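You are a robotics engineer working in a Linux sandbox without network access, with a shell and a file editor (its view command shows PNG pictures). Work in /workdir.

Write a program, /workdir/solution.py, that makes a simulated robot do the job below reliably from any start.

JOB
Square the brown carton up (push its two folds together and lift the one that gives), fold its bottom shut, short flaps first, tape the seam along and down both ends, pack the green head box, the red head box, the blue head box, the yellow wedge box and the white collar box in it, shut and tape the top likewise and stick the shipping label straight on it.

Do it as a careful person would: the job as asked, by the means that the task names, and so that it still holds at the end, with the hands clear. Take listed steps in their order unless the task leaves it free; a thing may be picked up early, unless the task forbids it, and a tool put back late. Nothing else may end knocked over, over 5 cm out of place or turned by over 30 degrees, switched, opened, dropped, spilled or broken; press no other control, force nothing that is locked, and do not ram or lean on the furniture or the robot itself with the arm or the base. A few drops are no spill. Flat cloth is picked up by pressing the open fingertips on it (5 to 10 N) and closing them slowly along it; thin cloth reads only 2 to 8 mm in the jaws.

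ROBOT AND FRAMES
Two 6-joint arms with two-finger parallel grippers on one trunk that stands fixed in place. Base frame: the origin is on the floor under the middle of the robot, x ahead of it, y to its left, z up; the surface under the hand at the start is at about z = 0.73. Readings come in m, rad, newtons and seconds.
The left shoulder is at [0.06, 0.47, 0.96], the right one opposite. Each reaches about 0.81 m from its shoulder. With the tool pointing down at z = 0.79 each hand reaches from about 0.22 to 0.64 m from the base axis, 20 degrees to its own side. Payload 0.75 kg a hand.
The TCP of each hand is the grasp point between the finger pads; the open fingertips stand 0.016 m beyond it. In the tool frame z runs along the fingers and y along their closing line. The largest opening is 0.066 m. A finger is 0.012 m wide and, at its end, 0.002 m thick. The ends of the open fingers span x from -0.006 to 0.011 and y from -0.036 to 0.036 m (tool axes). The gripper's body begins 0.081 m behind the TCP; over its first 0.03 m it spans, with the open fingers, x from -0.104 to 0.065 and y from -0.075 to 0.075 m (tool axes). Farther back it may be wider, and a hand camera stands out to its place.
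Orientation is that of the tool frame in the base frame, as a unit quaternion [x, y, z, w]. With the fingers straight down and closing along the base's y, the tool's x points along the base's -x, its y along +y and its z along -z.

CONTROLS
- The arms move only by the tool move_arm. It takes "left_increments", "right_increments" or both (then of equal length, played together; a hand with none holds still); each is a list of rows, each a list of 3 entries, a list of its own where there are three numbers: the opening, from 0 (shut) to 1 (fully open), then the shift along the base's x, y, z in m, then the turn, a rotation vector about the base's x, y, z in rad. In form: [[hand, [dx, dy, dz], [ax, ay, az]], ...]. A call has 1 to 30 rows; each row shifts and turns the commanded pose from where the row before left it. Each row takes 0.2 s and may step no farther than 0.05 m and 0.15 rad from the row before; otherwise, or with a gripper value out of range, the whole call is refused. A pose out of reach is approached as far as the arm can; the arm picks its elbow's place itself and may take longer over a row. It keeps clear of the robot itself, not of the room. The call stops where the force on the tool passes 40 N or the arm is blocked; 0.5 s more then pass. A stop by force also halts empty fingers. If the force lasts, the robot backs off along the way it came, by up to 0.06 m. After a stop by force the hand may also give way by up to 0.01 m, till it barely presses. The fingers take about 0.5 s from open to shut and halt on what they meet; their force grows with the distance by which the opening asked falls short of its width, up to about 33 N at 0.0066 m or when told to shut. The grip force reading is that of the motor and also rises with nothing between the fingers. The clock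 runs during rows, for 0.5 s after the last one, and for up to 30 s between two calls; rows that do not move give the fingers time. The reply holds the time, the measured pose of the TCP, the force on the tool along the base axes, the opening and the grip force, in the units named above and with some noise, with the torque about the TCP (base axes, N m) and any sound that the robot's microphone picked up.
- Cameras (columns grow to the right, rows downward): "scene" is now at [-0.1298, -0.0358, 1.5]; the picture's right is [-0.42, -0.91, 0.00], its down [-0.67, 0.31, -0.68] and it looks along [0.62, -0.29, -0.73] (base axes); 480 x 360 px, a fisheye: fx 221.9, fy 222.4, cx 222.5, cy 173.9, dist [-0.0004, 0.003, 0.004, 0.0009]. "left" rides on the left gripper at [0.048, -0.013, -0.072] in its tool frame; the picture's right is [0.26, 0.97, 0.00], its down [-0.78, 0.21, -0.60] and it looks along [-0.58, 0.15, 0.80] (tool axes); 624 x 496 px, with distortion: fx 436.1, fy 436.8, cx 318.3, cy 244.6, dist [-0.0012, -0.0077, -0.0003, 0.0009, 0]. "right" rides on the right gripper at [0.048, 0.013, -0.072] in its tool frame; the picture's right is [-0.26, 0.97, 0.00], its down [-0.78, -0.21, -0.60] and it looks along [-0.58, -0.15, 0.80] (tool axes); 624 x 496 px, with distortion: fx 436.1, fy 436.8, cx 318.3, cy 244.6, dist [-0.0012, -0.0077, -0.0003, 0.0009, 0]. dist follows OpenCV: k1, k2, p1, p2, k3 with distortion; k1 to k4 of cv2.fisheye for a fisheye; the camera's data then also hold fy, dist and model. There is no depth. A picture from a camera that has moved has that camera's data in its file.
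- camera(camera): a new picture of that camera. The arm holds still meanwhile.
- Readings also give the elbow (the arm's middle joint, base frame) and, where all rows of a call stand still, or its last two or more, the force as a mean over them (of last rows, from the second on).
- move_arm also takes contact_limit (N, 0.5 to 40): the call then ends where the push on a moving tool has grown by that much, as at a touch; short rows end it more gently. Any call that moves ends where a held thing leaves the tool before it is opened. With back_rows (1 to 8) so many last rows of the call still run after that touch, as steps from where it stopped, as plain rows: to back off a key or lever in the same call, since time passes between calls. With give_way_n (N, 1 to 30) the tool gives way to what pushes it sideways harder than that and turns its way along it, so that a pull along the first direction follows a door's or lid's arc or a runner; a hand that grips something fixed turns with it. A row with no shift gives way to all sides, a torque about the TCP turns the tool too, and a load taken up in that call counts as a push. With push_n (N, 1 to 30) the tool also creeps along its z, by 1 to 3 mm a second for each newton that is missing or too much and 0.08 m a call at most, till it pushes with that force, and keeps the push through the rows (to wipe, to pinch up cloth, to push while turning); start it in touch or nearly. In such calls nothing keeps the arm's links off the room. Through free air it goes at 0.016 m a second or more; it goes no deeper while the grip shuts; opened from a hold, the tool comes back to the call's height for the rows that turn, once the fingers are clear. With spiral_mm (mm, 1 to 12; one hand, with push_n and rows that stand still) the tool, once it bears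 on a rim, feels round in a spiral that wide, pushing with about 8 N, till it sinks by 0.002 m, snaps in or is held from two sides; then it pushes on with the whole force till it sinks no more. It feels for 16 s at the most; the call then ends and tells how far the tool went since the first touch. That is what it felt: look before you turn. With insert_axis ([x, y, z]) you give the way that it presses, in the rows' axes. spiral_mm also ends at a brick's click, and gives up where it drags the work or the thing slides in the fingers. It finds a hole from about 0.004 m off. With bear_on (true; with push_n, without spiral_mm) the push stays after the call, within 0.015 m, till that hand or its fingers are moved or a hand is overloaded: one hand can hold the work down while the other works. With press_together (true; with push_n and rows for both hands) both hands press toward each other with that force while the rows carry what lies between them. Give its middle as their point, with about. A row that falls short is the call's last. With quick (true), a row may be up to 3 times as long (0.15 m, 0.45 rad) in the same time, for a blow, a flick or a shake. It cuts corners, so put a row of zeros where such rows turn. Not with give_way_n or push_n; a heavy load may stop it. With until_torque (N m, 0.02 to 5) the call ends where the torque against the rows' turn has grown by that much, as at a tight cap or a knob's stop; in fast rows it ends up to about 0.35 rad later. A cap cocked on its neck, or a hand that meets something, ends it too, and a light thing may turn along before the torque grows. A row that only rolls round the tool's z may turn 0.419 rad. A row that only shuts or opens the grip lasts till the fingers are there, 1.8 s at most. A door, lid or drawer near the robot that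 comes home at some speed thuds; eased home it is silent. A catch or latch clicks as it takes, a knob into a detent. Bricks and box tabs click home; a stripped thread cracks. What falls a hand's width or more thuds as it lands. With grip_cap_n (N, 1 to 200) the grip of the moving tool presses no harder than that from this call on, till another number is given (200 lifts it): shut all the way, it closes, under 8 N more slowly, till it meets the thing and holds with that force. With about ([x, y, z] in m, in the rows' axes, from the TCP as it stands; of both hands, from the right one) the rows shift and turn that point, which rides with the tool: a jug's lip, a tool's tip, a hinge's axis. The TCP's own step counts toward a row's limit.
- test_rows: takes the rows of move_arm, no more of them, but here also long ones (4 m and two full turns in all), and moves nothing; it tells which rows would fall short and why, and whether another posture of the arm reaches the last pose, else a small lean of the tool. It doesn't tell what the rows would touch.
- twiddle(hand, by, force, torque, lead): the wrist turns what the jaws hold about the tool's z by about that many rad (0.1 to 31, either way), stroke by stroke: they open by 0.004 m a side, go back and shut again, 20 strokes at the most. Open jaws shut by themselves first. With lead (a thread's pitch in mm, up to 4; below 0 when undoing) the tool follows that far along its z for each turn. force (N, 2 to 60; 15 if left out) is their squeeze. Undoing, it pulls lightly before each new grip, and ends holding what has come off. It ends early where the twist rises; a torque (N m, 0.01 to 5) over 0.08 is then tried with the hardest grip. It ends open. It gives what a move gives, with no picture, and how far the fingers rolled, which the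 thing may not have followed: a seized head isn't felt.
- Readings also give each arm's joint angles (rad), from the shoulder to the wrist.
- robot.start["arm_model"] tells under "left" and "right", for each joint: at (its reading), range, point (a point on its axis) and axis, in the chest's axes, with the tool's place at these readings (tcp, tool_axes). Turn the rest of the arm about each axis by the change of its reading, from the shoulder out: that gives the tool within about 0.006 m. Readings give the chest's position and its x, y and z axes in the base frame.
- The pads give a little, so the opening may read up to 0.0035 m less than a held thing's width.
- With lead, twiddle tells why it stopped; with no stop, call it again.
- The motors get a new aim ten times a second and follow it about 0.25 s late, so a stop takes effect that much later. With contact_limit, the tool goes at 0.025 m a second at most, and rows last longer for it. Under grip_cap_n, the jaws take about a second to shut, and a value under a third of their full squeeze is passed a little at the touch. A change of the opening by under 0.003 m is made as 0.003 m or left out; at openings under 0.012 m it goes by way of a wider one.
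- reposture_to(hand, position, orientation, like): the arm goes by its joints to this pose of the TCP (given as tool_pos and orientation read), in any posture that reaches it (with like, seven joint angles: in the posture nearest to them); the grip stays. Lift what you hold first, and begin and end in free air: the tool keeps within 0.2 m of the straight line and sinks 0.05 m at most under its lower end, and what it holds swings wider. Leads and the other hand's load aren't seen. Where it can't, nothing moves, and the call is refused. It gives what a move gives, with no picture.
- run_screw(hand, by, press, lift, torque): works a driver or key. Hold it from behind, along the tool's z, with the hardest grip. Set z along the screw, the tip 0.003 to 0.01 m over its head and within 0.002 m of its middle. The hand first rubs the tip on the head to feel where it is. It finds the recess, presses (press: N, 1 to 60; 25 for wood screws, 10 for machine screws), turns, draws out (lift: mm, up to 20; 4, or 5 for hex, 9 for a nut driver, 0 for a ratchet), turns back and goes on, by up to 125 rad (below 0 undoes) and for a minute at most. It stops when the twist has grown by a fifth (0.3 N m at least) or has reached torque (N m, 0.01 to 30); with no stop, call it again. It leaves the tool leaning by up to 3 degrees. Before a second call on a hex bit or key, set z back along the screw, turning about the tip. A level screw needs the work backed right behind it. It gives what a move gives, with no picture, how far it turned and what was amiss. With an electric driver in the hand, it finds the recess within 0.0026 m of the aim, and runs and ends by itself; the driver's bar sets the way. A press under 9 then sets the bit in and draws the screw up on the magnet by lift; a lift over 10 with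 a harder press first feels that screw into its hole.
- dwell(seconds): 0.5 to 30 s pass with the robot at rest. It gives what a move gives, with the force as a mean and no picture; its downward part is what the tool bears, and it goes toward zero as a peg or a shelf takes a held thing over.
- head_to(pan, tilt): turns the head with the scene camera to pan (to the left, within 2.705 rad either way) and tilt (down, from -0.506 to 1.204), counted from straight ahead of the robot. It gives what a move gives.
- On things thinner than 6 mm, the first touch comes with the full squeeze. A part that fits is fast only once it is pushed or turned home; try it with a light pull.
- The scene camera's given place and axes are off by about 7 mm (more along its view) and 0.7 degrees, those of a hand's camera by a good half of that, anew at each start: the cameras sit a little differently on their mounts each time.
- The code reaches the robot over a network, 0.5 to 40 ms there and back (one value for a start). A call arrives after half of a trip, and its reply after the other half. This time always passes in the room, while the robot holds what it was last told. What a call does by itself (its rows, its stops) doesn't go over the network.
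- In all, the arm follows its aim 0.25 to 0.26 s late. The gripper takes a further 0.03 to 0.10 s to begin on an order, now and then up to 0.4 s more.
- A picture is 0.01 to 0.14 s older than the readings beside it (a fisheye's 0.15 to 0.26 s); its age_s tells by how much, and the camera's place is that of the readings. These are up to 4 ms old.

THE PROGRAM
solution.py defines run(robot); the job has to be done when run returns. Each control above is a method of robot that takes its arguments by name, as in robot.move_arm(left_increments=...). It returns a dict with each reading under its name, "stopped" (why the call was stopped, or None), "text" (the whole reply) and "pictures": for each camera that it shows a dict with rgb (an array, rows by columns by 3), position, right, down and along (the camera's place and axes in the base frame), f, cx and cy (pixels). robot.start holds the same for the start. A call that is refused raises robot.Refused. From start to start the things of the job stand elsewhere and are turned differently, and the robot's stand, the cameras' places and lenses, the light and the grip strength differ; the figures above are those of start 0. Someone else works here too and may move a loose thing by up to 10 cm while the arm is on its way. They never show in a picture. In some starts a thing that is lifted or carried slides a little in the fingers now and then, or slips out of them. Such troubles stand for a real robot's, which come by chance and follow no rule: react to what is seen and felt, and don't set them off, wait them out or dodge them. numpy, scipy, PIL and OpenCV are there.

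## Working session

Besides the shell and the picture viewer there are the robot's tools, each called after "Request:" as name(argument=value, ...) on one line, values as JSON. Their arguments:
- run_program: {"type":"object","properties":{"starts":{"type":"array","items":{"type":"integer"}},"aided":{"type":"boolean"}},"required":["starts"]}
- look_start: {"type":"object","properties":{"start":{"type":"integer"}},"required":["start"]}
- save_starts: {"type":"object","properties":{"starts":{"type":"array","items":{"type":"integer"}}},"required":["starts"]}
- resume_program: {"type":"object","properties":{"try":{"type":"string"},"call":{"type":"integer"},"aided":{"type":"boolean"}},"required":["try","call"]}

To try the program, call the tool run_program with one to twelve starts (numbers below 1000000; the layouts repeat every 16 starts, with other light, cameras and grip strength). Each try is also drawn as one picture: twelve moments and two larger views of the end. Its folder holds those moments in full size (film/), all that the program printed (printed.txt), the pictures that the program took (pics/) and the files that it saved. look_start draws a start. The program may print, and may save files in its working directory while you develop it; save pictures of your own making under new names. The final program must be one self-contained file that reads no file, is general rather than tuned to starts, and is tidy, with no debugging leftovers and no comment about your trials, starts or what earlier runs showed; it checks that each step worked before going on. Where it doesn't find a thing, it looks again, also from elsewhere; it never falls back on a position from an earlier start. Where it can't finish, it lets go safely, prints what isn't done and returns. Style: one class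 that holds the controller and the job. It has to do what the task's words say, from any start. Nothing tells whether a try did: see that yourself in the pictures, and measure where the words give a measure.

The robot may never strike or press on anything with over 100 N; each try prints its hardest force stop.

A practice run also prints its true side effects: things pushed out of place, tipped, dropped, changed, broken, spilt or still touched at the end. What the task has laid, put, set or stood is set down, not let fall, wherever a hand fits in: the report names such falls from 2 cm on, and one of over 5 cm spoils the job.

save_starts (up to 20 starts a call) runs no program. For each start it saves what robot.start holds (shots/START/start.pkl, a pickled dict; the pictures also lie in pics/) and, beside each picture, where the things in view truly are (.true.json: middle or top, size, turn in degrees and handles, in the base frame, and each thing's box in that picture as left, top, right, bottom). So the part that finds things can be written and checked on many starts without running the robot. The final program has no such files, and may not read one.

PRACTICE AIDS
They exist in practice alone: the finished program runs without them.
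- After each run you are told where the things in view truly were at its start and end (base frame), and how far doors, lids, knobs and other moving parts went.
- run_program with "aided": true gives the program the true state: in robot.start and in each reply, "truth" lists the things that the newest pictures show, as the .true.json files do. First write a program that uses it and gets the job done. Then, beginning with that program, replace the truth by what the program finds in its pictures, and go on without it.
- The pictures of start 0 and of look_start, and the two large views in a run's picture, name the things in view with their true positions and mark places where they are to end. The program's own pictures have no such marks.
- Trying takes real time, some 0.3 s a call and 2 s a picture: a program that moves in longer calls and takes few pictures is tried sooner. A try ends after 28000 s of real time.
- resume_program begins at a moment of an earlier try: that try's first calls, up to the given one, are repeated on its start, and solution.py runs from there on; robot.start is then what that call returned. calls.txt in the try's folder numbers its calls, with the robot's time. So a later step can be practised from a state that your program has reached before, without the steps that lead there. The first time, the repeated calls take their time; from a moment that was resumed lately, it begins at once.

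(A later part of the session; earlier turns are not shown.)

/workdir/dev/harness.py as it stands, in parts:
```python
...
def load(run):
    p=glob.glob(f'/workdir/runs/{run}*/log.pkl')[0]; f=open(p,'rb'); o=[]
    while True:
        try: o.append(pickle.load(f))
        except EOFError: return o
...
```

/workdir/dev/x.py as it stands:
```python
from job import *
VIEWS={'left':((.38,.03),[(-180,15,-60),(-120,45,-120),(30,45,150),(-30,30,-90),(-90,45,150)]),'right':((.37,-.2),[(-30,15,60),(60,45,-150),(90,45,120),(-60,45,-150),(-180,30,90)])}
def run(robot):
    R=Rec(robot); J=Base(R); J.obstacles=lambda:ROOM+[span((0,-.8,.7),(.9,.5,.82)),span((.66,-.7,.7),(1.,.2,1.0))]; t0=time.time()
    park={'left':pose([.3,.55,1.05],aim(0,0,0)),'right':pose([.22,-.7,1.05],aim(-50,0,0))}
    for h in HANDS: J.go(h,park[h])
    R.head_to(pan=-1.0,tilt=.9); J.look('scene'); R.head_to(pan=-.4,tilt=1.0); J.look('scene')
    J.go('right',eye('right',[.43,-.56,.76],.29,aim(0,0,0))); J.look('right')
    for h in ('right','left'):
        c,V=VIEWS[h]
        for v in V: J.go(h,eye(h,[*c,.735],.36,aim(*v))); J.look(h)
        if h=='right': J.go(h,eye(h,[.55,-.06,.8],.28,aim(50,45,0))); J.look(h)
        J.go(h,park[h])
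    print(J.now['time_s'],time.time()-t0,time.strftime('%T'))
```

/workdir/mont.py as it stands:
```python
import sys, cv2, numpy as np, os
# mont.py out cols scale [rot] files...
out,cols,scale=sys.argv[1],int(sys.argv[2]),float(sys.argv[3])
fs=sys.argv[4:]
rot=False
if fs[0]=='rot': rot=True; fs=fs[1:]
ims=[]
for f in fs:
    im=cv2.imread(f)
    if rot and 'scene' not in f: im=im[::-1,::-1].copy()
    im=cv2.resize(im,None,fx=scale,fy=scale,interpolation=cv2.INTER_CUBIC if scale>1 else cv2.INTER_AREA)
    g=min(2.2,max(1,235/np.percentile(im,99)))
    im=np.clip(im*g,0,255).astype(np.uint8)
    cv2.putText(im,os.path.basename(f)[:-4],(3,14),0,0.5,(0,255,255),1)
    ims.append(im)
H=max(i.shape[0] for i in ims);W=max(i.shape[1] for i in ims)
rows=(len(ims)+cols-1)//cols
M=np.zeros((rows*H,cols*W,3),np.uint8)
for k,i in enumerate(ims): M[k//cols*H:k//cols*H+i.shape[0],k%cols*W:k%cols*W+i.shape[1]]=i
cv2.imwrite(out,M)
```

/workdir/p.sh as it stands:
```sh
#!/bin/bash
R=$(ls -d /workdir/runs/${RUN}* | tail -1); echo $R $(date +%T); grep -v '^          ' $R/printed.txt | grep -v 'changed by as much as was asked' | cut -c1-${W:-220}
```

View /workdir/tmp/a.png

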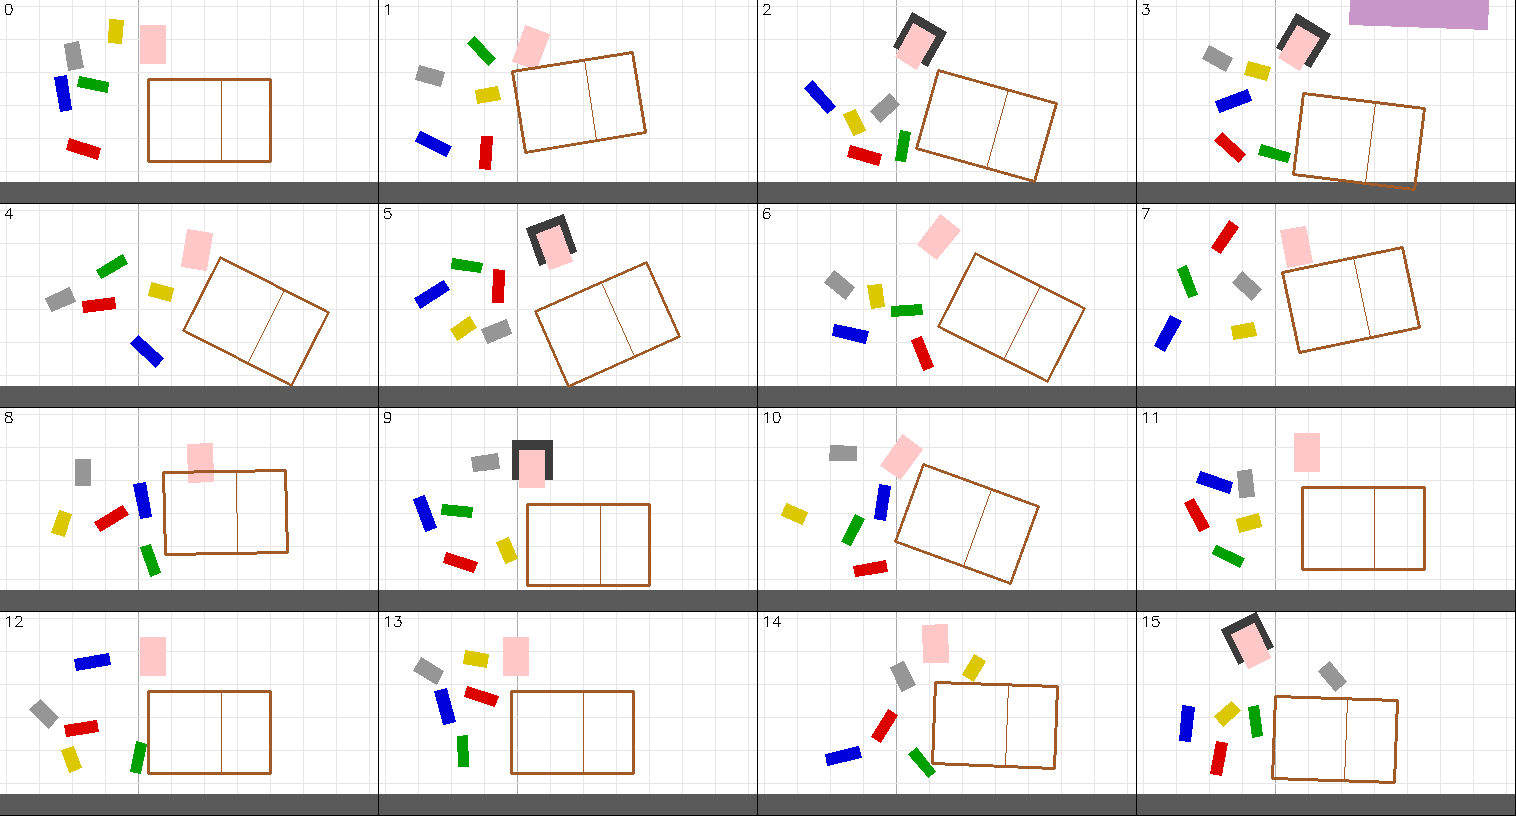

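```bash
cd /workdir && for r in 031 050 052; do echo "#### $r"; cat runs/${r}_start0/x.py; RUN=$r W=170 ./p.sh | tail -42; done
```

```text
#### 031
from job import *
def run(robot):
    R=Rec(robot); J=Job(R); restore(J,'028',123); rep=Job.rep=staticmethod(reporter(R,J)); S={'left':-1,'right':1}
    def F(h,a,r): f=np.radians(a); return J.W[:3,:3]@[0,-S[h]*np.cos(f),-np.sin(f)]*(.05+.23*f)/r
    for a,r in ((15,.048),(35,.047),(55,.047),(72,.048),(90,.05)):
        J.ok(J.move(**{h:J.long(h,S[h],a,r) for h in HANDS},speed=.05,keep=True,push={h:F(h,a,r) for h in HANDS})); J.settle(*HANDS,tol=.005,n=2); J.see(); rep(a); assert 'Dry' in str(robot) or min(J.flaps['fb'],J.flaps['bb'])>a-25
    R.dwell(seconds=10)
    J.ok(J.move(**{h:[J.long(h,S[h],70,.05),J.long(h,S[h],45,.052),sh(J.long(h,S[h],30,.06),UP*.04)] for h in HANDS},speed=.06,keep=True)); J.see(); rep('free'); assert 'Dry' in str(robot) or min(J.flaps['fb'],J.flaps['bb'])>40; J.W=J.rim(); R.mark(J)
    J.ok(J.move(**{h:sh(J.goal[h],UP*.01-J.W[:3,0]*SG[h]*.06) for h in HANDS},grips={'left':1}))
    G=pose([.32,-.584,.759],rz(10)); J.grip['right']=.7; H=pose([.052,0,-.005],aim(0,30,0)); J.TG=inv(H)
    J.ok(J.go("right",sh(G@H,UP*.07))); J.settle('right'); print('#',np.degrees(J.joints('right')).round())
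    J.ok(J.move(right=G@H,speed=.08,keep=True)); J.settle('right',n=2)
    J.ok(J.move(grips={'right':0},wait=4,keep=True)); J.see(); rep('gun'); print(gunerr(R,J)); R.mark(J); J.W=J.rim()
    J.ok(J.move(left=J.hold(.06,.07))); J.settle('left')
    J.ok(J.move(left=J.hold(.06,.002),speed=.04,keep=True,push={'left':-UP*13})); J.see(); rep('hold'); R.mark(J)
    J.load['right']=np.column_stack([apply(J.TG,GUN[:,:3]),GUN[:,3]]); J.weight['right']=np.r_[apply(J.TG,[.1,.01,0]),5]; J.point['right']=apply(J.TG,ROL)
    N=np.array([.24,0,-.029]); P=[G@pose(N+[-.06*a/60,0,.002+.0003*a],ry(a))@pose(-N)@H for a in range(0,61,10)]
    J.ok(J.move(right=sh(G@H,UP*.03),speed=.15)); J.ok(J.go('right',sh(P[-1],UP*.06))); J.see(); rep('up'); print(gunerr(R,J)); R.mark(J)
    t=J.W[:3,0]; at=lambda x,z,psi:gun(apply(J.W,[x,0,z]),t,psi)@H
    J.ok(J.go('right',at(-.16,-.05,15))); J.settle('right'); J.see(); rep('near'); print(gunerr(R,J)); R.mark(J)
/workdir/runs/031_start0 13:23:28
127 15 L(427 -20 971) e(2 3 7) F(6 1 6) w0 R(283 -24 964) e(-3 1 0) F(-6 -2 5) w0 | C(353 -23 854) x(11 99 0) z(0 0 -100) sh87.4 fb24 rb98 bb16 lb99
131 35 L(407 -21 957) e(-3 -0 0) F(8 -3 4) w0 R(298 -26 954) e(-4 1 -3) F(-10 -4 4) w0 | C(354 -24 854) x(9 100 -0) z(0 -0 -100) sh87.4 fb39 rb98 bb35 lb98
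135 55 L(392 -19 943) e(-5 0 -2) F(1 1 2) w0 R(324 -34 941) e(9 -5 -4) F(-3 -1 4) w0 | C(354 -24 854) x(9 100 -0) z(0 -0 -100) sh87.4 fb70 rb98 bb61 lb98
138 72 L(391 -16 935) e(3 3 1) F(5 -4 6) w0 R(323 -30 932) e(-1 -0 -3) F(-3 2 5) w0 | C(351 -24 854) x(10 100 -0) z(-0 -0 -100) sh87.4 fb81 ft2 rb93 bb69 lb95
142 90 L(388 -13 920) e(6 4 1) F(4 1 8) w0 R(327 -29 923) e(-3 1 4) F(-2 -6 16) w0 | C(354 -23 854) x(10 100 0) z(0 0 -100) sh87.4 fb90 rb93 bb90
145 free L(394 -33 1010) e(-13 -12 -0) F(-3 3 -1) w0 R(308 -26 998) e(3 1 -12) F(0 -1 -3) w0 | C(352 -25 854) x(10 99 -0) z(0 -0 -100) sh87.4 fb53 rb93 bb53 lb94
== mark  call 145 t=294.0 real=49
# [-30.   6. 143.  70.  21. -98.]
154 gun L(418 33 1013) e(5 -7 -7) F(4 -3 -0) w66 R(371 -577 755) e(-0 -2 1) F(-2 0 4) w22 | C(352 -25 854) x(10 99 -0) z(0 -0 -100) sh87.4 fb53 rb93 bb53 lb94
  gun H(1 1 -1) droop 0 twist 1
== mark  call 154 t=304.9 real=64
158 hold L(355 50 921) e(-4 5 3) F(2 3 15) w65 R(371 -576 755) e(-0 -1 1) F(-1 2 0) w22 | C(352 -25 854) x(9 100 0) z(0 0 -100) sh87.4 fb90 rb93 bb90
== mark  call 158 t=308.9 real=72
161 up L(355 50 921) e(-4 6 3) F(0 2 15) w65 R(425 -567 984) e(-0 -1 -0) F(-6 1 -5) w22 | C(352 -25 854) x(10 100 0) z(0 0 -100) sh87.5 fb90 rb93 bb90
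  gun H(2 1 8) droop 8 twist 1
== mark  call 161 t=316.1 real=91
164 near L(355 50 921) e(-4 6 3) F(-1 2 14) w65 R(334 -261 1017) e(1 1 0) F(1 3 -3) w22 | C(352 -25 854) x(10 100 0) z(0 0 -100) sh87.5 fb90 rb93 bb90
  gun H(2 -1 5) droop 8 twist 1
== mark  call 164 t=322.2 real=106
#### 050
from job import *
def run(robot):
    R=Rec(robot); J=Job(R); restore(J,'044',223); rep,at,see=gunkit(R,J,HANDS); dry='Dry' in str(robot)
    carry(J,(.335,-.17,95),0,235); J.see(); rep('carried'); J.W=pose([.335,-.17,.902],rz(95)) if dry else J.rim(); t=J.W[:3,0]
    if dry: J.C=J.W@pose([0,0,-.048],rx(180))
    G=pose([.32,-.584,.759],rz(10))
    t=J.W[:3,0]; J.grip['right']=1; J.grip['left']=1
    J.ok(J.go('right',eye('right',apply(G,[.14,0,0]),.27,aim(0,0,0)))); J.look('right'); R.mark(J)
    if not dry: G=true_gun(R,G); print(G[:3])
    J.ok(J.go('left',J.hold(.07,.07))); J.settle('left')
    J.grip['right']=.7; H=pose([.052,0,-.005],aim(0,30,0)); J.TG=inv(H)
    J.ok(J.go("right",sh(G@H,UP*.07))); J.settle('right')
    J.ok(J.move(right=G@H,speed=.08,keep=True)); J.settle('right',n=2)
    J.ok(J.move(grips={'right':0},wait=4,keep=True)); J.look('right'); rep('gun'); R.mark(J)
    J.ok(J.move(left=J.hold(.07,.002),speed=.04,keep=True,push={'left':-UP*13}))
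    J.load['right']=np.column_stack([apply(J.TG,GUN[:,:3]),GUN[:,3]]); J.weight['right']=np.r_[apply(J.TG,[.1,.01,0]),5]; J.point['right']=apply(J.TG,ROL)
    N=np.array([.24,0,-.029]); P=[G@pose(N+[-.06*a/60,0,.002+.0003*a],ry(a))@pose(-N)@H for a in range(0,61,10)]
    J.ok(J.move(right=sh(G@H,UP*.03),speed=.15)); J.ok(J.go('right',sh(P[-1],UP*.06))); see('up')
    J.ok(J.go('right',at(-.16,-.05,0))); J.settle('right'); see('near'); J.look('right')
    J.ok(J.move(right=at(-.14,-.06,0),keep=True)); J.settle('right'); R.mark(J)
    J.ok(J.move(right=at(-.125,-.06,0),speed=.04,keep=True,push={'right':t*8},wait=4)); see('wall')
    J.ok(J.move(right=at(-.125,.008,0),speed=.04,keep=True,push={'right':t*6}))
    J.ok(J.move(right=[at(-.122,.022,0),at(-.10,.022,0)],speed=.04,keep=True)); J.settle('right'); see('corner')
    J.ok(J.move(right=at(-.1,.0135,0),speed=.04,keep=True,push={'right':-UP*8}))
    J.ok(J.move(right=at(-.01,.0135,0),speed=.04,keep=True,push={'right':-UP*8})); see('top')
    side=lambda z:J.W@tip([.08,-.058,z],aim(148,66,-40))
    J.ok(J.move(left=J.hold(.07,.03),speed=.04,keep=True)); J.ok(J.move(left=[J.hold(.1,.04),side(.035)],grips={'left':.15})); J.settle('left')
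    J.ok(J.move(left=side(.002),speed=.04,keep=True,push={'left':-UP*11}))
    J.ok(J.move(right=at(.105,.0135,0),speed=.04,keep=True,push={'right':-UP*7})); see('top',1); R.mark(J)
    J.ok(J.move(right=[at(.125,.018,-8),at(.14,.005,-15),at(.14,-.008,-20)],speed=.04,keep=True)); J.settle('right'); see('over',1); R.mark(J)
    for z in (-.01,-.025,-.04,-.06):
        J.ok(J.move(right=at(.125,z,-20),speed=.04,keep=True,push={'right':-t*6})); see(z,z<-.03)
    print('#',np.degrees(J.joints('right')).round()); R.mark(J)
/workdir/runs/050_start0 13:23:28
234 carried L(317 1 895) e(-0 -0 5) F(2 -1 -2) w0 R(349 -340 882) e(2 1 -8) F(2 1 -2) w0 | C(340 -167 854) x(-4 100 0) z(0 0 -100) sh87.5 fb90 bb90 lb94
== mark  call 236 t=412.4 real=30
/workdir/dev/harness.py:94: RuntimeWarning: invalid value encountered in arccos
  return np.r_[(p-Hd)/.0005,(c-C)/.0005,(np.degrees(np.arccos(M[2,2]))-t['tilt'])/.5,(2*e-np.diff(t['foot_top_z']))/.002,x[3:]/.3]
[[ 0.9822 -0.1878  0.      0.3174]
 [ 0.1878  0.9822  0.     -0.5798]
 [-0.     -0.      1.      0.759 ]]
249 gun L(336 -87 984) e(-1 0 -3) F(0 1 1) w66 R(367 -571 753) e(-2 -0 -1) F(-3 1 -0) w22 | C(340 -167 854) x(-4 100 0) z(0 0 -100) sh87.5 fb90 bb90 lb94
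== mark  call 249 t=433.9 real=58
253 up L(335 -85 921) e(-2 3 2) F(-1 5 22) w66 R(418 -561 980) e(-4 -1 -5) F(-5 0 -6) w22 | C(344 -171 854) x(-4 100 -0) z(-0 -0 -100) sh87.5 fb90 bb90 bt2 lb94
    roller [-411. -144.  -86.] axis [ 0.12 -0.91  0.4 ] psi 5.0 [-0.06, 0.04, 0.02] []
255 near L(335 -85 921) e(-2 3 2) F(-1 4 21) w66 R(357 -357 1032) e(0 0 -2) F(2 2 -3) w22 | C(344 -171 854) x(-4 100 -0) z(-0 -0 -100) sh87.5 fb90 bb90 bt2 lb94
    roller [-154.   -0.  -52.] axis [0.   1.   0.02] psi 1.0 [0.17, -0.02, -0.01] []
== mark  call 258 t=450.4 real=102
260 wall L(335 -85 921) e(-2 3 2) F(-0 6 21) w66 R(348 -325 1019) e(-4 1 -5) F(-1 -8 -4) w22 | C(344 -171 854) x(-4 100 -0) z(-0 -0 -100) sh87.5 fb90 bb90 bt2 lb94
    roller [-130.    4.  -67.] axis [-0.  1. -0.] psi -3.0 [-0.92, 0.0, -0.03] []
   [261] heard: rip
   [262] heard: rip
266 corner L(335 -85 921) e(-2 3 2) F(-0 5 20) w66 R(352 -300 1105) e(0 3 -1) F(1 1 -6) w22 | C(344 -171 854) x(-4 100 -0) z(-0 -0 -100) sh87.5 fb90 bb90 bt2 lb94
    roller [-96.  -6.  20.] axis [ 0.03  1.   -0.02] psi 1.0 [0.09, 0.0, 0.06] []
   [268] heard: rip, rip
269 top L(335 -85 921) e(-2 3 2) F(-0 4 21) w66 R(350 -216 1103) e(3 -5 3) F(-0 -4 7) w22 | C(344 -171 854) x(-4 100 -0) z(-0 -0 -100) sh87.5 fb90 bb90 bt2 lb94
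    roller [-12.  -1.  16.] axis [-0.02  1.   -0.  ] psi 1.0 [0.23, 0.06, 0.09] []
   [276] heard: rip, rip
277 top L(405 -71 920) e(1 3 6) F(1 0 19) w8 R(347 -99 1102) e(4 -4 1) F(-0 -4 4) w22 | C(343 -171 854) x(-4 100 -0) z(0 -0 -100) sh87.5 fb90 bb90 bt2 lb94
    roller [105.  -0.  16.] axis [-0.    1.    0.02] psi 1.0 [0.23, 0.04, 0.07] []
== mark  call 278 t=473.6 real=159
282 over L(405 -71 920) e(1 2 6) F(0 -0 19) w8 R(340 6 1078) e(1 0 -2) F(-1 -5 -5) w22 | C(343 -171 854) x(-4 100 -0) z(0 -0 -100) sh87.5 fb90 bb90 lb94
    roller [141.   1.  -7.] axis [-0.03  1.    0.02] psi -20.0 [0.24, 0.05, -0.01] []
== mark  call 283 t=478.5 real=171
285 -0.01 L(405 -71 920) e(1 2 6) F(1 -0 20) w8 R(340 -9 1071) e(1 2 -3) F(1 12 -0) w22 | C(343 -171 854) x(-4 100 -0) z(0 -0 -100) sh87.5 fb90 bb90 lb94
    roller [132.  -0. -15.] axis [0.04 1.   0.  ] psi -18.0 [0.84, 0.1, 0.11] []
   [286] heard: snap
287 -0.025 L(405 -71 920) e(1 2 6) F(1 0 19) w8 R(342 -10 1059) e(3 -1 -1) F(0 9 -1) w23 | C(343 -171 854) x(-4 100 -0) z(0 -0 -100) sh87.5 fb90 bb90 lb94
    roller [132.  -4. -28.] axis [ 0.05  1.   -0.02] psi -17.0 [0.86, 0.13, -0.06] []
289 -0.04 L(405 -71 920) e(1 2 6) F(0 0 20) w8 R(342 -8 1049) e(2 1 4) F(2 13 1) w24 | C(343 -171 854) x(-4 100 0) z(-0 0 -100) sh87.5 fb90 bb90 lb94
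    roller [133.  -5. -38.] axis [ 0.03  1.   -0.02] psi -18.0 [1.12, -0.07, -0.08] []
292 -0.06 L(405 -71 920) e(1 2 6) F(0 -1 19) w8 R(341 -4 1044) e(1 5 19) F(2 16 9) w24 | C(343 -171 854) x(-5 100 0) z(-0 0 -100) sh87.5 fb90 bb90 lb94
    roller [134.  -3. -42.] axis [ 0.05  1.   -0.02] psi -19.0 [0.9, 0.04, -0.16] []
# [  77.   32.   66.  -62.   84. -114.]
== mark  call 293 t=482.8 real=185
#### 052
from job import *
BOX={'green head box':(.092,.03,.03,3),'red head box':(.098,.033,.033,4),'blue head box':(.104,.035,.035,5),'yellow wedge box':(.07,.04,.03,1),'white collar box':(.08,.045,.028,1)}
def run(robot):
    R=Rec(robot); J=Job(R); restore(J,'048',238); rep,at,see=gunkit(R,J,HANDS); dry='Dry' in str(robot); J.W=J.rim()
    S={'left':1,'right':-1}; N=lambda W,o:W@tip([-.1135-o,0,-.04],aim(0,60,0)); to=pose([.33,-.075,J.W[2,3]],rz(97))
    J.ok(J.move(left=sh(J.goal['left'],UP*.1+Y*.06))); J.grip['right']=1; J.ok(J.go('right',N(J.W,.02))); J.ok(J.move(right=[N(J.W,0),N(to,0)],speed=.05)); J.ok(J.move(right=N(to,.03),grips={'right':0})); J.see(); rep('nudged')
    if dry: Job.see=lambda s:0; J.C=to@pose([0,0,-.048])
    J.W=J.rim()
    def outer(h,a,r=.047):
        f=np.radians(a); return J.W@tip([0,S[h]*(.077+r*np.sin(f)-.006*np.cos(f)),r*np.cos(f)+.003*np.sin(f)],aim(180 if h=='left' else 0,32,0))
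    def F(h,a,r=.047): f=np.radians(a); return J.W[:3,:3]@[0,S[h]*np.cos(f),-np.sin(f)]*(.05+.23*f)/r
    J.ok(J.move(**{h:sh(J.goal[h],UP*.08) for h in HANDS}))
    for h in HANDS: J.ok(J.go(h,sh(outer(h,-20),UP*.06)))
    J.ok(J.move(**{h:outer(h,-15) for h in HANDS},speed=.1)); J.settle(*HANDS); J.see(); rep('in')
    for a in (15,35,55,75):
        J.ok(J.move(**{h:outer(h,a) for h in HANDS},speed=.05,keep=True,push={h:F(h,a) for h in HANDS})); J.settle(*HANDS,tol=.005,n=2); rep(a)
    R.dwell(seconds=12); J.see()
    J.ok(J.move(**{h:[outer(h,55),outer(h,25),sh(outer(h,10),UP*.06)] for h in HANDS},speed=.06,keep=True)); J.see(); rep('free')
    J.ok(J.go('right',pose([.33,-.42,1.0],aim(0,0,0)))); R.mark(J)
    boxes={k:R.T().get(k) for k in BOX}; print(boxes)
    for name,lane,lean,floor in (('green head box',.052,20,.737),('red head box',-.0505,-20,.737),('blue head box',0,0,.737)):
        L,w,hh,m=BOX[name]; t=boxes[name]; B=pose(t['centre'],rz(t['yaw'])); up=(.022 if lean else .031)-hh/2
        opts=[B@pose([0,0,up],aim(a,20,0)) for a in (0,180)]; G=max(opts,key=lambda G:margin(ik('left',G,flip=1))); print('#',name,[margin(ik('left',G,flip=1)) for G in opts])
        J.grip['left']=(w+.022)/.066; J.ok(J.go('left',sh(G,UP*.06))); J.settle('left'); J.ok(J.move(left=G,speed=.08,keep=True)); J.settle('left',n=2)
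        J.ok(J.move(grips={'left':0},wait=4,keep=True)); J.weight['left']=np.r_[0,0,0,m]; J.ok(J.move(left=sh(G,UP*.05),speed=.1,keep=True)); rep('lifted')
        J.load['left']=np.array([[*apply(inv(G)@B,[x,0,0]),.024] for x in (-L/2+.015,0,L/2-.015)])
        J.see(); J.W=J.rim(); s=np.sign(lean)
        P=J.W@pose([.01,lane-s*w/2,floor-J.W[2,3]],rx(lean))@pose([0,s*w/2,hh/2+up],aim(180,20,0)); lift=lambda z,t:sh(P,UP*(z-P[2,3])-J.W[:3,1]*s*.015)@pose(R=ry(-t)); top=lift(.935,12); mid=lift(.86,4)
        J.ok(J.go('left',top)); J.settle('left'); J.ok(J.move(left=[mid,sh(P,UP*.05-J.W[:3,1]*s*.015),sh(P,UP*.012)],speed=.1,keep=True)); J.settle('left'); rep('low'); J.look('left')
        J.ok(J.move(left=sh(P,-UP*.002),speed=.04,keep=True)); J.weight['left']=np.zeros(4); J.ok(J.move(left=P,keep=True)); rep('down')
        J.ok(J.move(grips={'left':(w+.008)/.066},wait=3,keep=True)); J.load['left']=None
        J.ok(J.move(left=[sh(P,UP*.04),mid,top],speed=.1,keep=True)); J.look('left'); J.see(); rep('out'); t=R.T().get(name)
        if t: print('   ',(apply(inv(J.rim()),t['centre'])*1000).round(),t['yaw'],t['tilt'])
        R.mark(J)
/workdir/runs/052_start0 13:23:28
243 nudged L(347 90 911) e(-1 -1 8) F(2 -2 -2) w0 R(349 -230 795) e(-0 0 -4) F(2 1 0) w0 | C(339 -74 780) x(-7 100 -0) z(-0 -0 100) sh87.5 fb90 rb90
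251 in L(280 -72 889) e(0 -0 0) F(0 0 3) w0 R(396 -76 884) e(-3 -0 -4) F(-3 -3 -0) w0 | C(343 -75 780) x(-9 100 -0) z(-0 0 100) sh87.5 fb90 rb90 bt-2 lb92
254 15 L(256 -72 889) e(0 1 -2) F(7 -5 -1) w0 R(424 -72 891) e(1 2 1) F(-6 1 0) w0 | C(343 -77 780) x(-17 98 0) z(-0 -0 100) sh87.5 fb90 ft-17 rb90 bt-18 lb91
257 35 L(243 -73 886) e(3 2 2) F(8 0 1) w0 R(438 -71 886) e(-1 2 1) F(-10 -2 5) w0 | C(343 -78 780) x(-18 98 -0) z(0 0 100) sh87.5 fb90 ft-31 rb90 bt-28 lb91
260 55 L(218 -77 875) e(-9 -2 1) F(3 0 5) w0 R(452 -73 871) e(0 -1 -2) F(-9 -1 5) w0 | C(342 -79 780) x(-18 98 -0) z(-0 0 100) sh87.5 fb90 ft-58 rb90 bt-58 lb91
263 75 L(211 -76 857) e(-7 -0 -2) F(0 -2 7) w0 R(461 -75 854) e(1 -3 -5) F(-7 -1 4) w0 | C(343 -80 780) x(-15 99 0) z(0 -0 100) sh87.5 fb90 ft-84 rb90 bt-79
267 free L(259 -75 936) e(-1 -2 -15) F(0 -1 -3) w0 R(433 -81 943) e(14 -7 -8) F(-0 -1 -3) w0 | C(350 -80 780) x(-16 99 -0) z(0 0 100) sh87.5 fb90 ft-48 bb90 bt-47 lb91
== mark  call 268 t=464.0 real=82
{'green head box': {'name': 'green head box', 'centre': [0.464, 0.138, 0.745], 'size': [0.092, 0.03, 0.03], 'yaw': -101.0, 'tilt': 0, 'foot_top_z': [0.73, 0.76]}, 'red he
# green head box [0.4146861018356731, 0.20209579986952408]
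276 lifted L(457 140 785) e(-7 2 -17) F(-0 -0 -6) w30 R(329 -418 996) e(-1 2 -4) F(2 0 0) w0 | C(350 -80 780) x(-17 99 -0) z(0 0 100) sh87.5 fb90 ft-48 bb90 lb91
285 low L(305 -77 773) e(0 1 -2) F(-1 3 -2) w30 R(329 -418 996) e(-1 2 -4) F(1 0 0) w0 | C(349 -80 780) x(-16 99 -0) z(-0 0 100) sh87.5 fb90 rb90 bb90 bt-47 lb91
288 down L(306 -77 761) e(1 -0 -1) F(-0 -0 2) w30 R(329 -419 996) e(-1 1 -4) F(1 1 0) w0 | C(349 -80 780) x(-16 99 0) z(-0 -0 100) sh87.5 fb90 rb90 bb90 bt-47 lb90
292 out L(318 -80 920) e(-2 -5 -15) F(4 -6 -1) w38 R(329 -419 996) e(-1 1 -4) F(1 0 -0) w0 | C(349 -80 780) x(-17 99 -0) z(0 0 100) sh87.5 fb90 ft-48 bb90 bt-46 lb90
== mark  call 292 t=490.3 real=124
# red head box [0.7603351179940755, 0.49346846479291306]
298 lifted L(266 171 791) e(-3 4 -11) F(0 -1 -7) w32 R(329 -419 996) e(-1 1 -4) F(1 0 0) w0 | C(349 -80 780) x(-17 99 -0) z(0 0 100) sh87.5 fb90 ft-48 bb90 bt-46 lb90
306 low L(389 -62 774) e(0 1 -1) F(-3 6 -3) w32 R(328 -419 996) e(-2 1 -4) F(0 0 -0) w0 | C(349 -80 780) x(-17 99 -0) z(0 0 100) sh87.5 fb90 ft-48 rb90 bb90 lb90
309 down L(390 -61 762) e(1 2 -2) F(-2 3 1) w32 R(328 -419 996) e(-2 1 -4) F(0 0 0) w0 | C(349 -80 780) x(-17 99 -0) z(0 0 100) sh87.5 fb90 ft-48 rb90 bb90 lb90
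313 out L(376 -68 922) e(3 -3 -13) F(3 -6 -0) w41 R(328 -419 996) e(-2 1 -4) F(-1 1 -1) w0 | C(350 -79 780) x(-16 99 0) z(-0 -0 100) sh87.5 fb90 ft-48 bb90 bt-46 lb90
    [ 10. -47. -74.] -82.0 0
== mark  call 313 t=514.2 real=160
# blue head box [0.4144174052874656, 0.6575247596296243]
321 lifted L(434 234 796) e(-3 5 -15) F(0 -0 -8) w35 R(328 -419 996) e(-2 1 -4) F(-1 -0 -0) w0 | C(350 -79 780) x(-16 99 0) z(-0 -0 100) sh87.5 fb90 ft-48 bb90 lb90
329 low L(349 -69 779) e(1 0 -1) F(-1 4 -4) w35 R(328 -420 996) e(-2 0 -4) F(0 1 0) w0 | C(350 -79 780) x(-16 99 0) z(0 -0 100) sh87.5 fb90 ft-48 rb90 bb90 bt-46 lb90
332 down L(349 -69 764) e(0 1 -4) F(0 -2 -1) w35 R(328 -420 996) e(-2 0 -4) F(1 0 1) w0 | C(350 -79 780) x(-16 99 0) z(0 -0 100) sh87.5 fb90 ft-48 rb90 bb90 lb90
336 out L(346 -75 918) e(-2 -6 -17) F(4 -5 -0) w43 R(328 -420 996) e(-2 0 -4) F(0 0 -0) w0 | C(350 -79 780) x(-16 99 0) z(-0 -0 100) sh87.5 fb90 ft-48 rb90 bt-46 lb90
    [  8.  -0. -73.] 99.0 0
== mark  call 336 t=540.5 real=197
```

```bash
cd /workdir && ls runs/054_start4 runs/054_start4/pics | head -50; python3 mont.py tmp/a.png 4 .8 $(for n in 0 1 2 3; do ls runs/053_start$n/pics/*scene.png | tail -1; done; for n in 4 5 6 7 8 9 10 11 12 13 14 15; do ls runs/054_start$n/pics/*scene.png | tail -1; done); cat tmp/off3.py | head -60
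```

```text
runs/054_start4:
calls.txt
film
film.png
log.pkl
pics
printed.txt
solution.py
x.py

runs/054_start4/pics:
000_left.json
000_left.png
000_right.json
000_right.png
000_scene.json
000_scene.png
005_scene.json
005_scene.png
007_scene.json
007_scene.png
009_right.json
009_right.png
012_right.json
012_right.png
014_right.json
014_right.png
017_right.json
017_right.png
019_right.json
019_right.png
022_right.json
022_right.png
025_right.json
025_right.png
031_left.json
031_left.png
033_left.json
033_left.png
036_left.json
036_left.png
039_left.json
039_left.png
041_left.json
041_left.png
from off2 import *
import real
def one(n):
    J,V,extra,TP,cnt,dt,line=cal(n); est=dict(J.offsets); P=dict(J.places)
    f0=real.fit
    def pinned(views,model,start,spread,reaches,cams):
        spread=spread.copy(); spread[-18:]=np.tile([.0004,.0004,.4],6); return f0(views,model,start,spread,reaches,cams)
    for k in ('carton',*BOXES): J.places[k]=TP[k].copy()
    real.fit=pinned; J.calibrate(V); real.fit=f0; o=f'{n:2d}'
    A=np.array([P[k][:2] for k in ('carton',*BOXES)]); B=np.array([TP[k][:2] for k in ('carton',*BOXES)])
    for h in HANDS:
        g=-90*SIDE[h]; o+=' '+h[0]
        for z,t,r in ((.9,30,0),(.8,82,-SIDE[h]*235),(.75,25,g)):
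            T=pose([.33,-.1+SIDE[h]*.1,z],aim(g,t,r)); q=solve(h,T); d=forward(h,q+est[h])[:3,3]-forward(h,q+J.offsets[h])[:3,3]
            d[:2]-=P['carton'][:2]-TP['carton'][:2]; o+=' '+','.join(f'{x*1000:.0f}' for x in d)
    return o+f" R{np.degrees(J.offsets['right'])} {J.mounts['right'][:3]*1000}"
if __name__=='__main__':
    import multiprocessing as mp; cv2.setNumThreads(1)
    with mp.Pool(2) as p:
        for o in p.imap(one,[1,2,4,6,9,11,13,14]): print(o)
```

View /workdir/tmp/a.png

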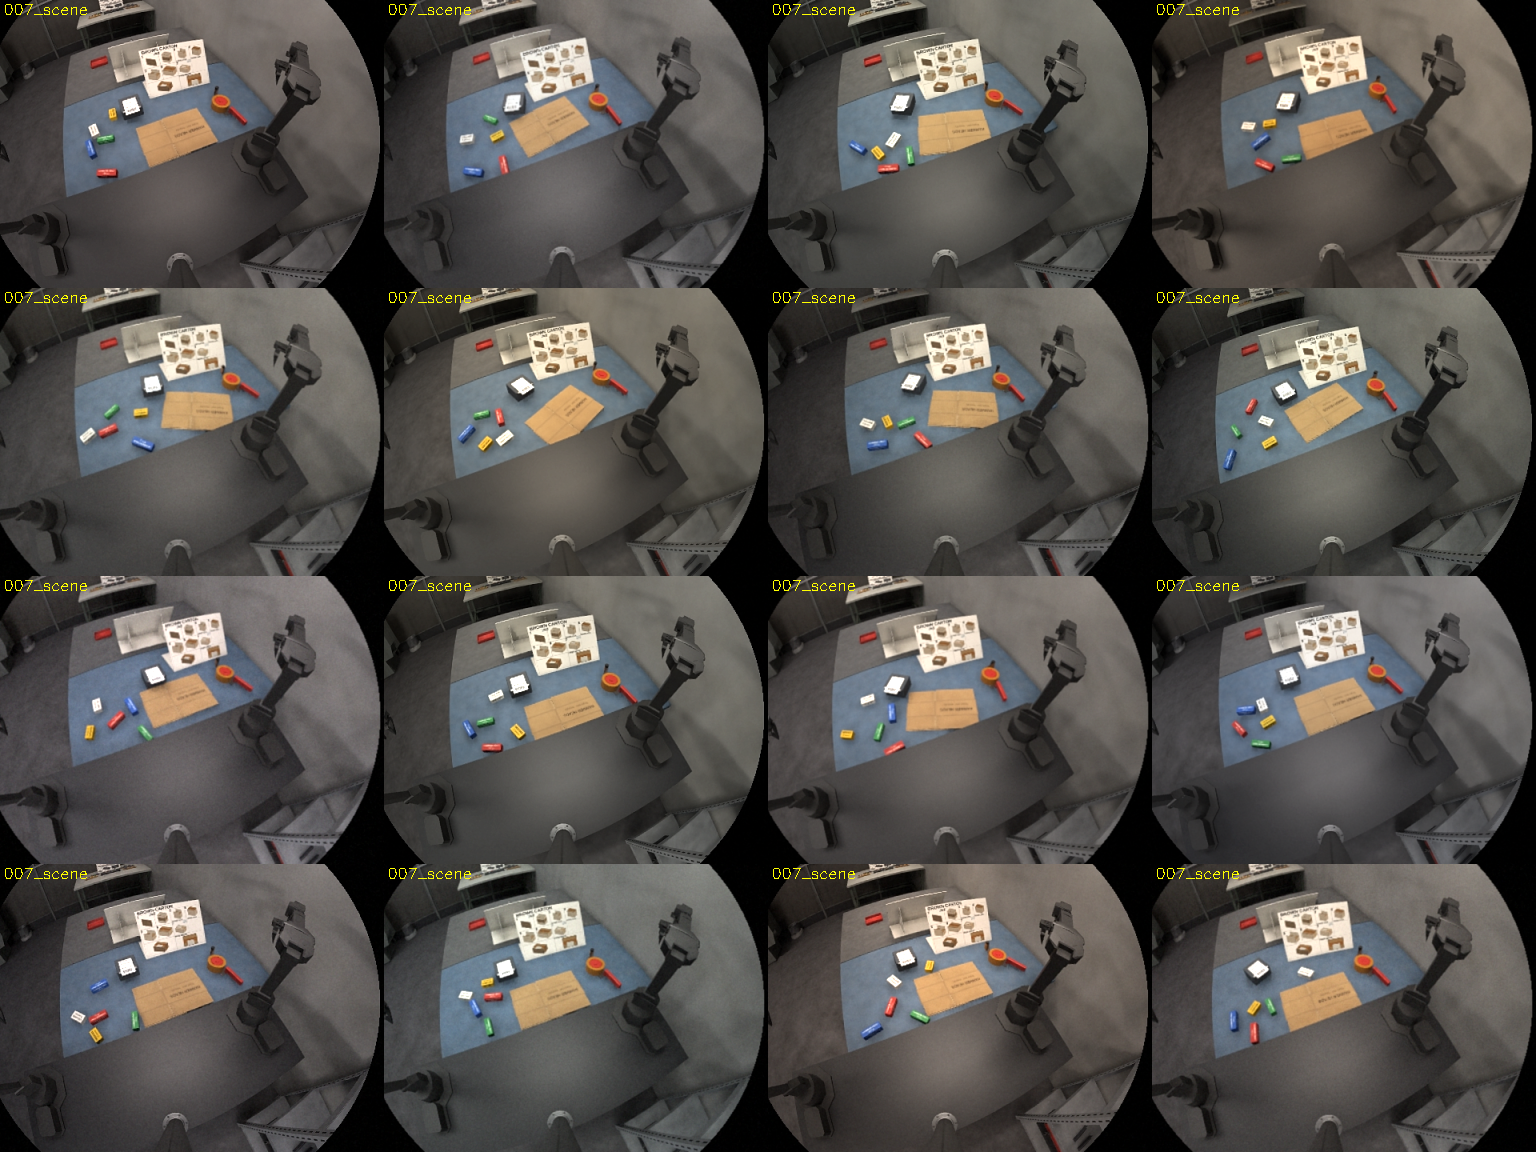

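```bash
cd /workdir && cat tmp/off.py tmp/off2.py; nproc; free -g | head -2; python3 - <<'P'
import sys; sys.path.insert(0,'dev')
import harness
L=harness.load('050')
for n,name,kw,r in L:
    if 'heard' in r: print(n,r['heard'],list(r.keys())); break
import glob,pickle
for run in ['033','034','035','036','037','038','039','040','041','042','043','045','046','049','051']:
    for n,name,kw,r in harness.load(run):
        if r.get('stopped'): print(run,n,r['stopped'][:230])
P
```

```text
import sys,time,glob,pickle; sys.path.insert(0,'/workdir/dev'); sys.path.insert(0,'/workdir/tmp')
from real import *; import col,lay
np.set_printoptions(precision=1,suppress=True,linewidth=200)
class Replay:
    def __init__(s,n): s.P=col.runpics(n); s.start=s.P[0][2]; s.k=0
    def camera(s,camera): assert s.P[s.k][0]==camera; s.k+=1; s.J.reply=s.P[s.k-1][2]; return s.P[s.k-1][2]
NAMES={'green':'green head box','red':'red head box','blue':'blue head box','yellow':'yellow wedge box','white':'white collar box','label':'shipping label','carton':'brown carton','gun':'red tape gun'}
def true_places(replies):
    T={}
    for r in replies: T.update({t['name']:t for t in r.get('truth') or []})
    o={}
    for k,n in NAMES.items():
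        if n in T: t=T[n]; o[k]=np.r_[(t['handles'][0] if k=='gun' else t['centre'])[:2],t['yaw']+{'carton':180,'label':90}.get(k,0)]
    return o
def err(k,p,t): return 'none' if p is None else f'{(p[0]-t[0])*1000:.0f},{(p[1]-t[1])*1000:.0f},{wrap(p[2]-t[2],180 if k in BOXES else 360):.0f}'
def show(view,layers,gain=1.3):
    im=np.clip(view['rgb'][...,::-1]*gain,0,255).astype(np.uint8).copy(); im[view['blind']>0]//=2; im[...,2][view['blind']>0]+=50
    for c,parts in layers:
        for poly,*_ in contours(view,view['pose'],parts,.02): cv2.polylines(im,[np.round(np.clip(poly,-9000,9000)*16).astype(np.int32)],True,(0,255,0),1,shift=4)
    return im
def survey(n):
    R=Replay(n); J=R.J=CartonPacker(R); R.k=1; v=J.look('scene'); J.mats['scene']=mat_colour([v]); J.classify(v); TP=true_places([p[2] for p in R.P]); line=f'{n:2d}'
    for k in NAMES:
        p=J.spot(v,k); line+=f' {k[:3]}({err(k,p,TP[k])} {J.score:.2f})'
        if p is not None: J.places[k]=p
    return R,J,v,TP,line
if __name__=='__main__':
    ims=[]
    for n in range(16):
        t0=time.time(); R,J,v,TP,line=survey(n); print(line,f'{time.time()-t0:.1f}s')
        ims.append(show(v,[l for k,p in J.places.items() for l in J.layers(k,p)])[130:450,160:680])
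    cv2.imwrite('tmp/a.png',np.vstack([np.hstack(ims[i:i+3]) for i in (0,3)]))
from off import *
def cal(n):
    R,J,v,TP,line=survey(n); V=[v]; extra=[]
    for c,p,r in R.P[2:]:
        k=R.k; w=J.look(c); w['reply']=J.reply
        (extra if k in(2,8) else V).append(w)
    for h in HANDS: J.mats[h]=mat_colour([w for w in V if w['camera']==h])
    for w in V[1:]+extra: J.reply=w['reply']; J.classify(w)
    t0=time.time(); cnt=J.calibrate(V)
    return J,V,extra,TP,cnt,time.time()-t0,line
def one(n):
    J,V,extra,TP,cnt,dt,line=cal(n)
    for w in extra: w['pose']=camera_pose(w,J.offsets['right'],J.mounts['right'])
    g=J.spot(extra[0],'gun'); gs=J.score; l=J.spot(V[0],'label')
    o=f"{n:2d} "+' '.join(f'{k[:3]}({err(k,J.places.get(k),TP[k])})' for k in ('carton',*BOXES))+f" gun({err('gun',g,TP['gun'])} {gs:.2f}) lab({err('label',l,TP['label'])}) min{min(cnt)} {dt:.0f}s L{np.degrees(J.offsets['left'])} R{np.degrees(J.offsets['right'])}"
    pickle.dump((J.offsets,J.mounts,J.mats,J.places),open(f'tmp/cal{n}.pkl','wb'))
    if n==int(sys.argv[1]):
        ims=[cv2.resize(show(w,[l for k,p in J.places.items() for l in J.layers(k,g if k=='gun' else p)]),(390,310),interpolation=cv2.INTER_AREA) for w in V+extra[:1]]
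        cv2.imwrite('tmp/a.png',np.vstack([np.hstack(ims[i:i+4]) for i in (0,4,8)]))
    return o
if __name__=='__main__':
    import multiprocessing as mp; cv2.setNumThreads(1)
    with mp.Pool(2) as p:
        for o in p.imap(one,[int(a) for a in sys.argv[2:]] or range(16)): print(o)
2
               total        used        free      shared  buff/cache   available
Mem:               3           0           3           0           0           3
261 rip ['stopped', 'text', 'time_s', 'left_tool_pos', 'left_orientation', 'left_wrist_force', 'left_torque', 'left_width', 'left_grip_force', 'left_joint angles', 'left_elbow', 'right_tool_pos', 'right_orientation', 'right_wrist_force', 'right_torque', 'right_width', 'right_grip_force', 'right_joint angles', 'right_elbow', "right joints allow a turn about the tool's z of", 'chest position', 'chest axes', 'head pan, tilt', 'heard', 'truth', 'pictures']
039 210 stopped in row 17 (right hand): the held thing left the tool; the commanded pose is now the measured one
045 233 stopped in row 1 (right hand): the force on the tool passed its limit at 40 N (the readings are from after the stop); the commanded pose is now the measured one
```

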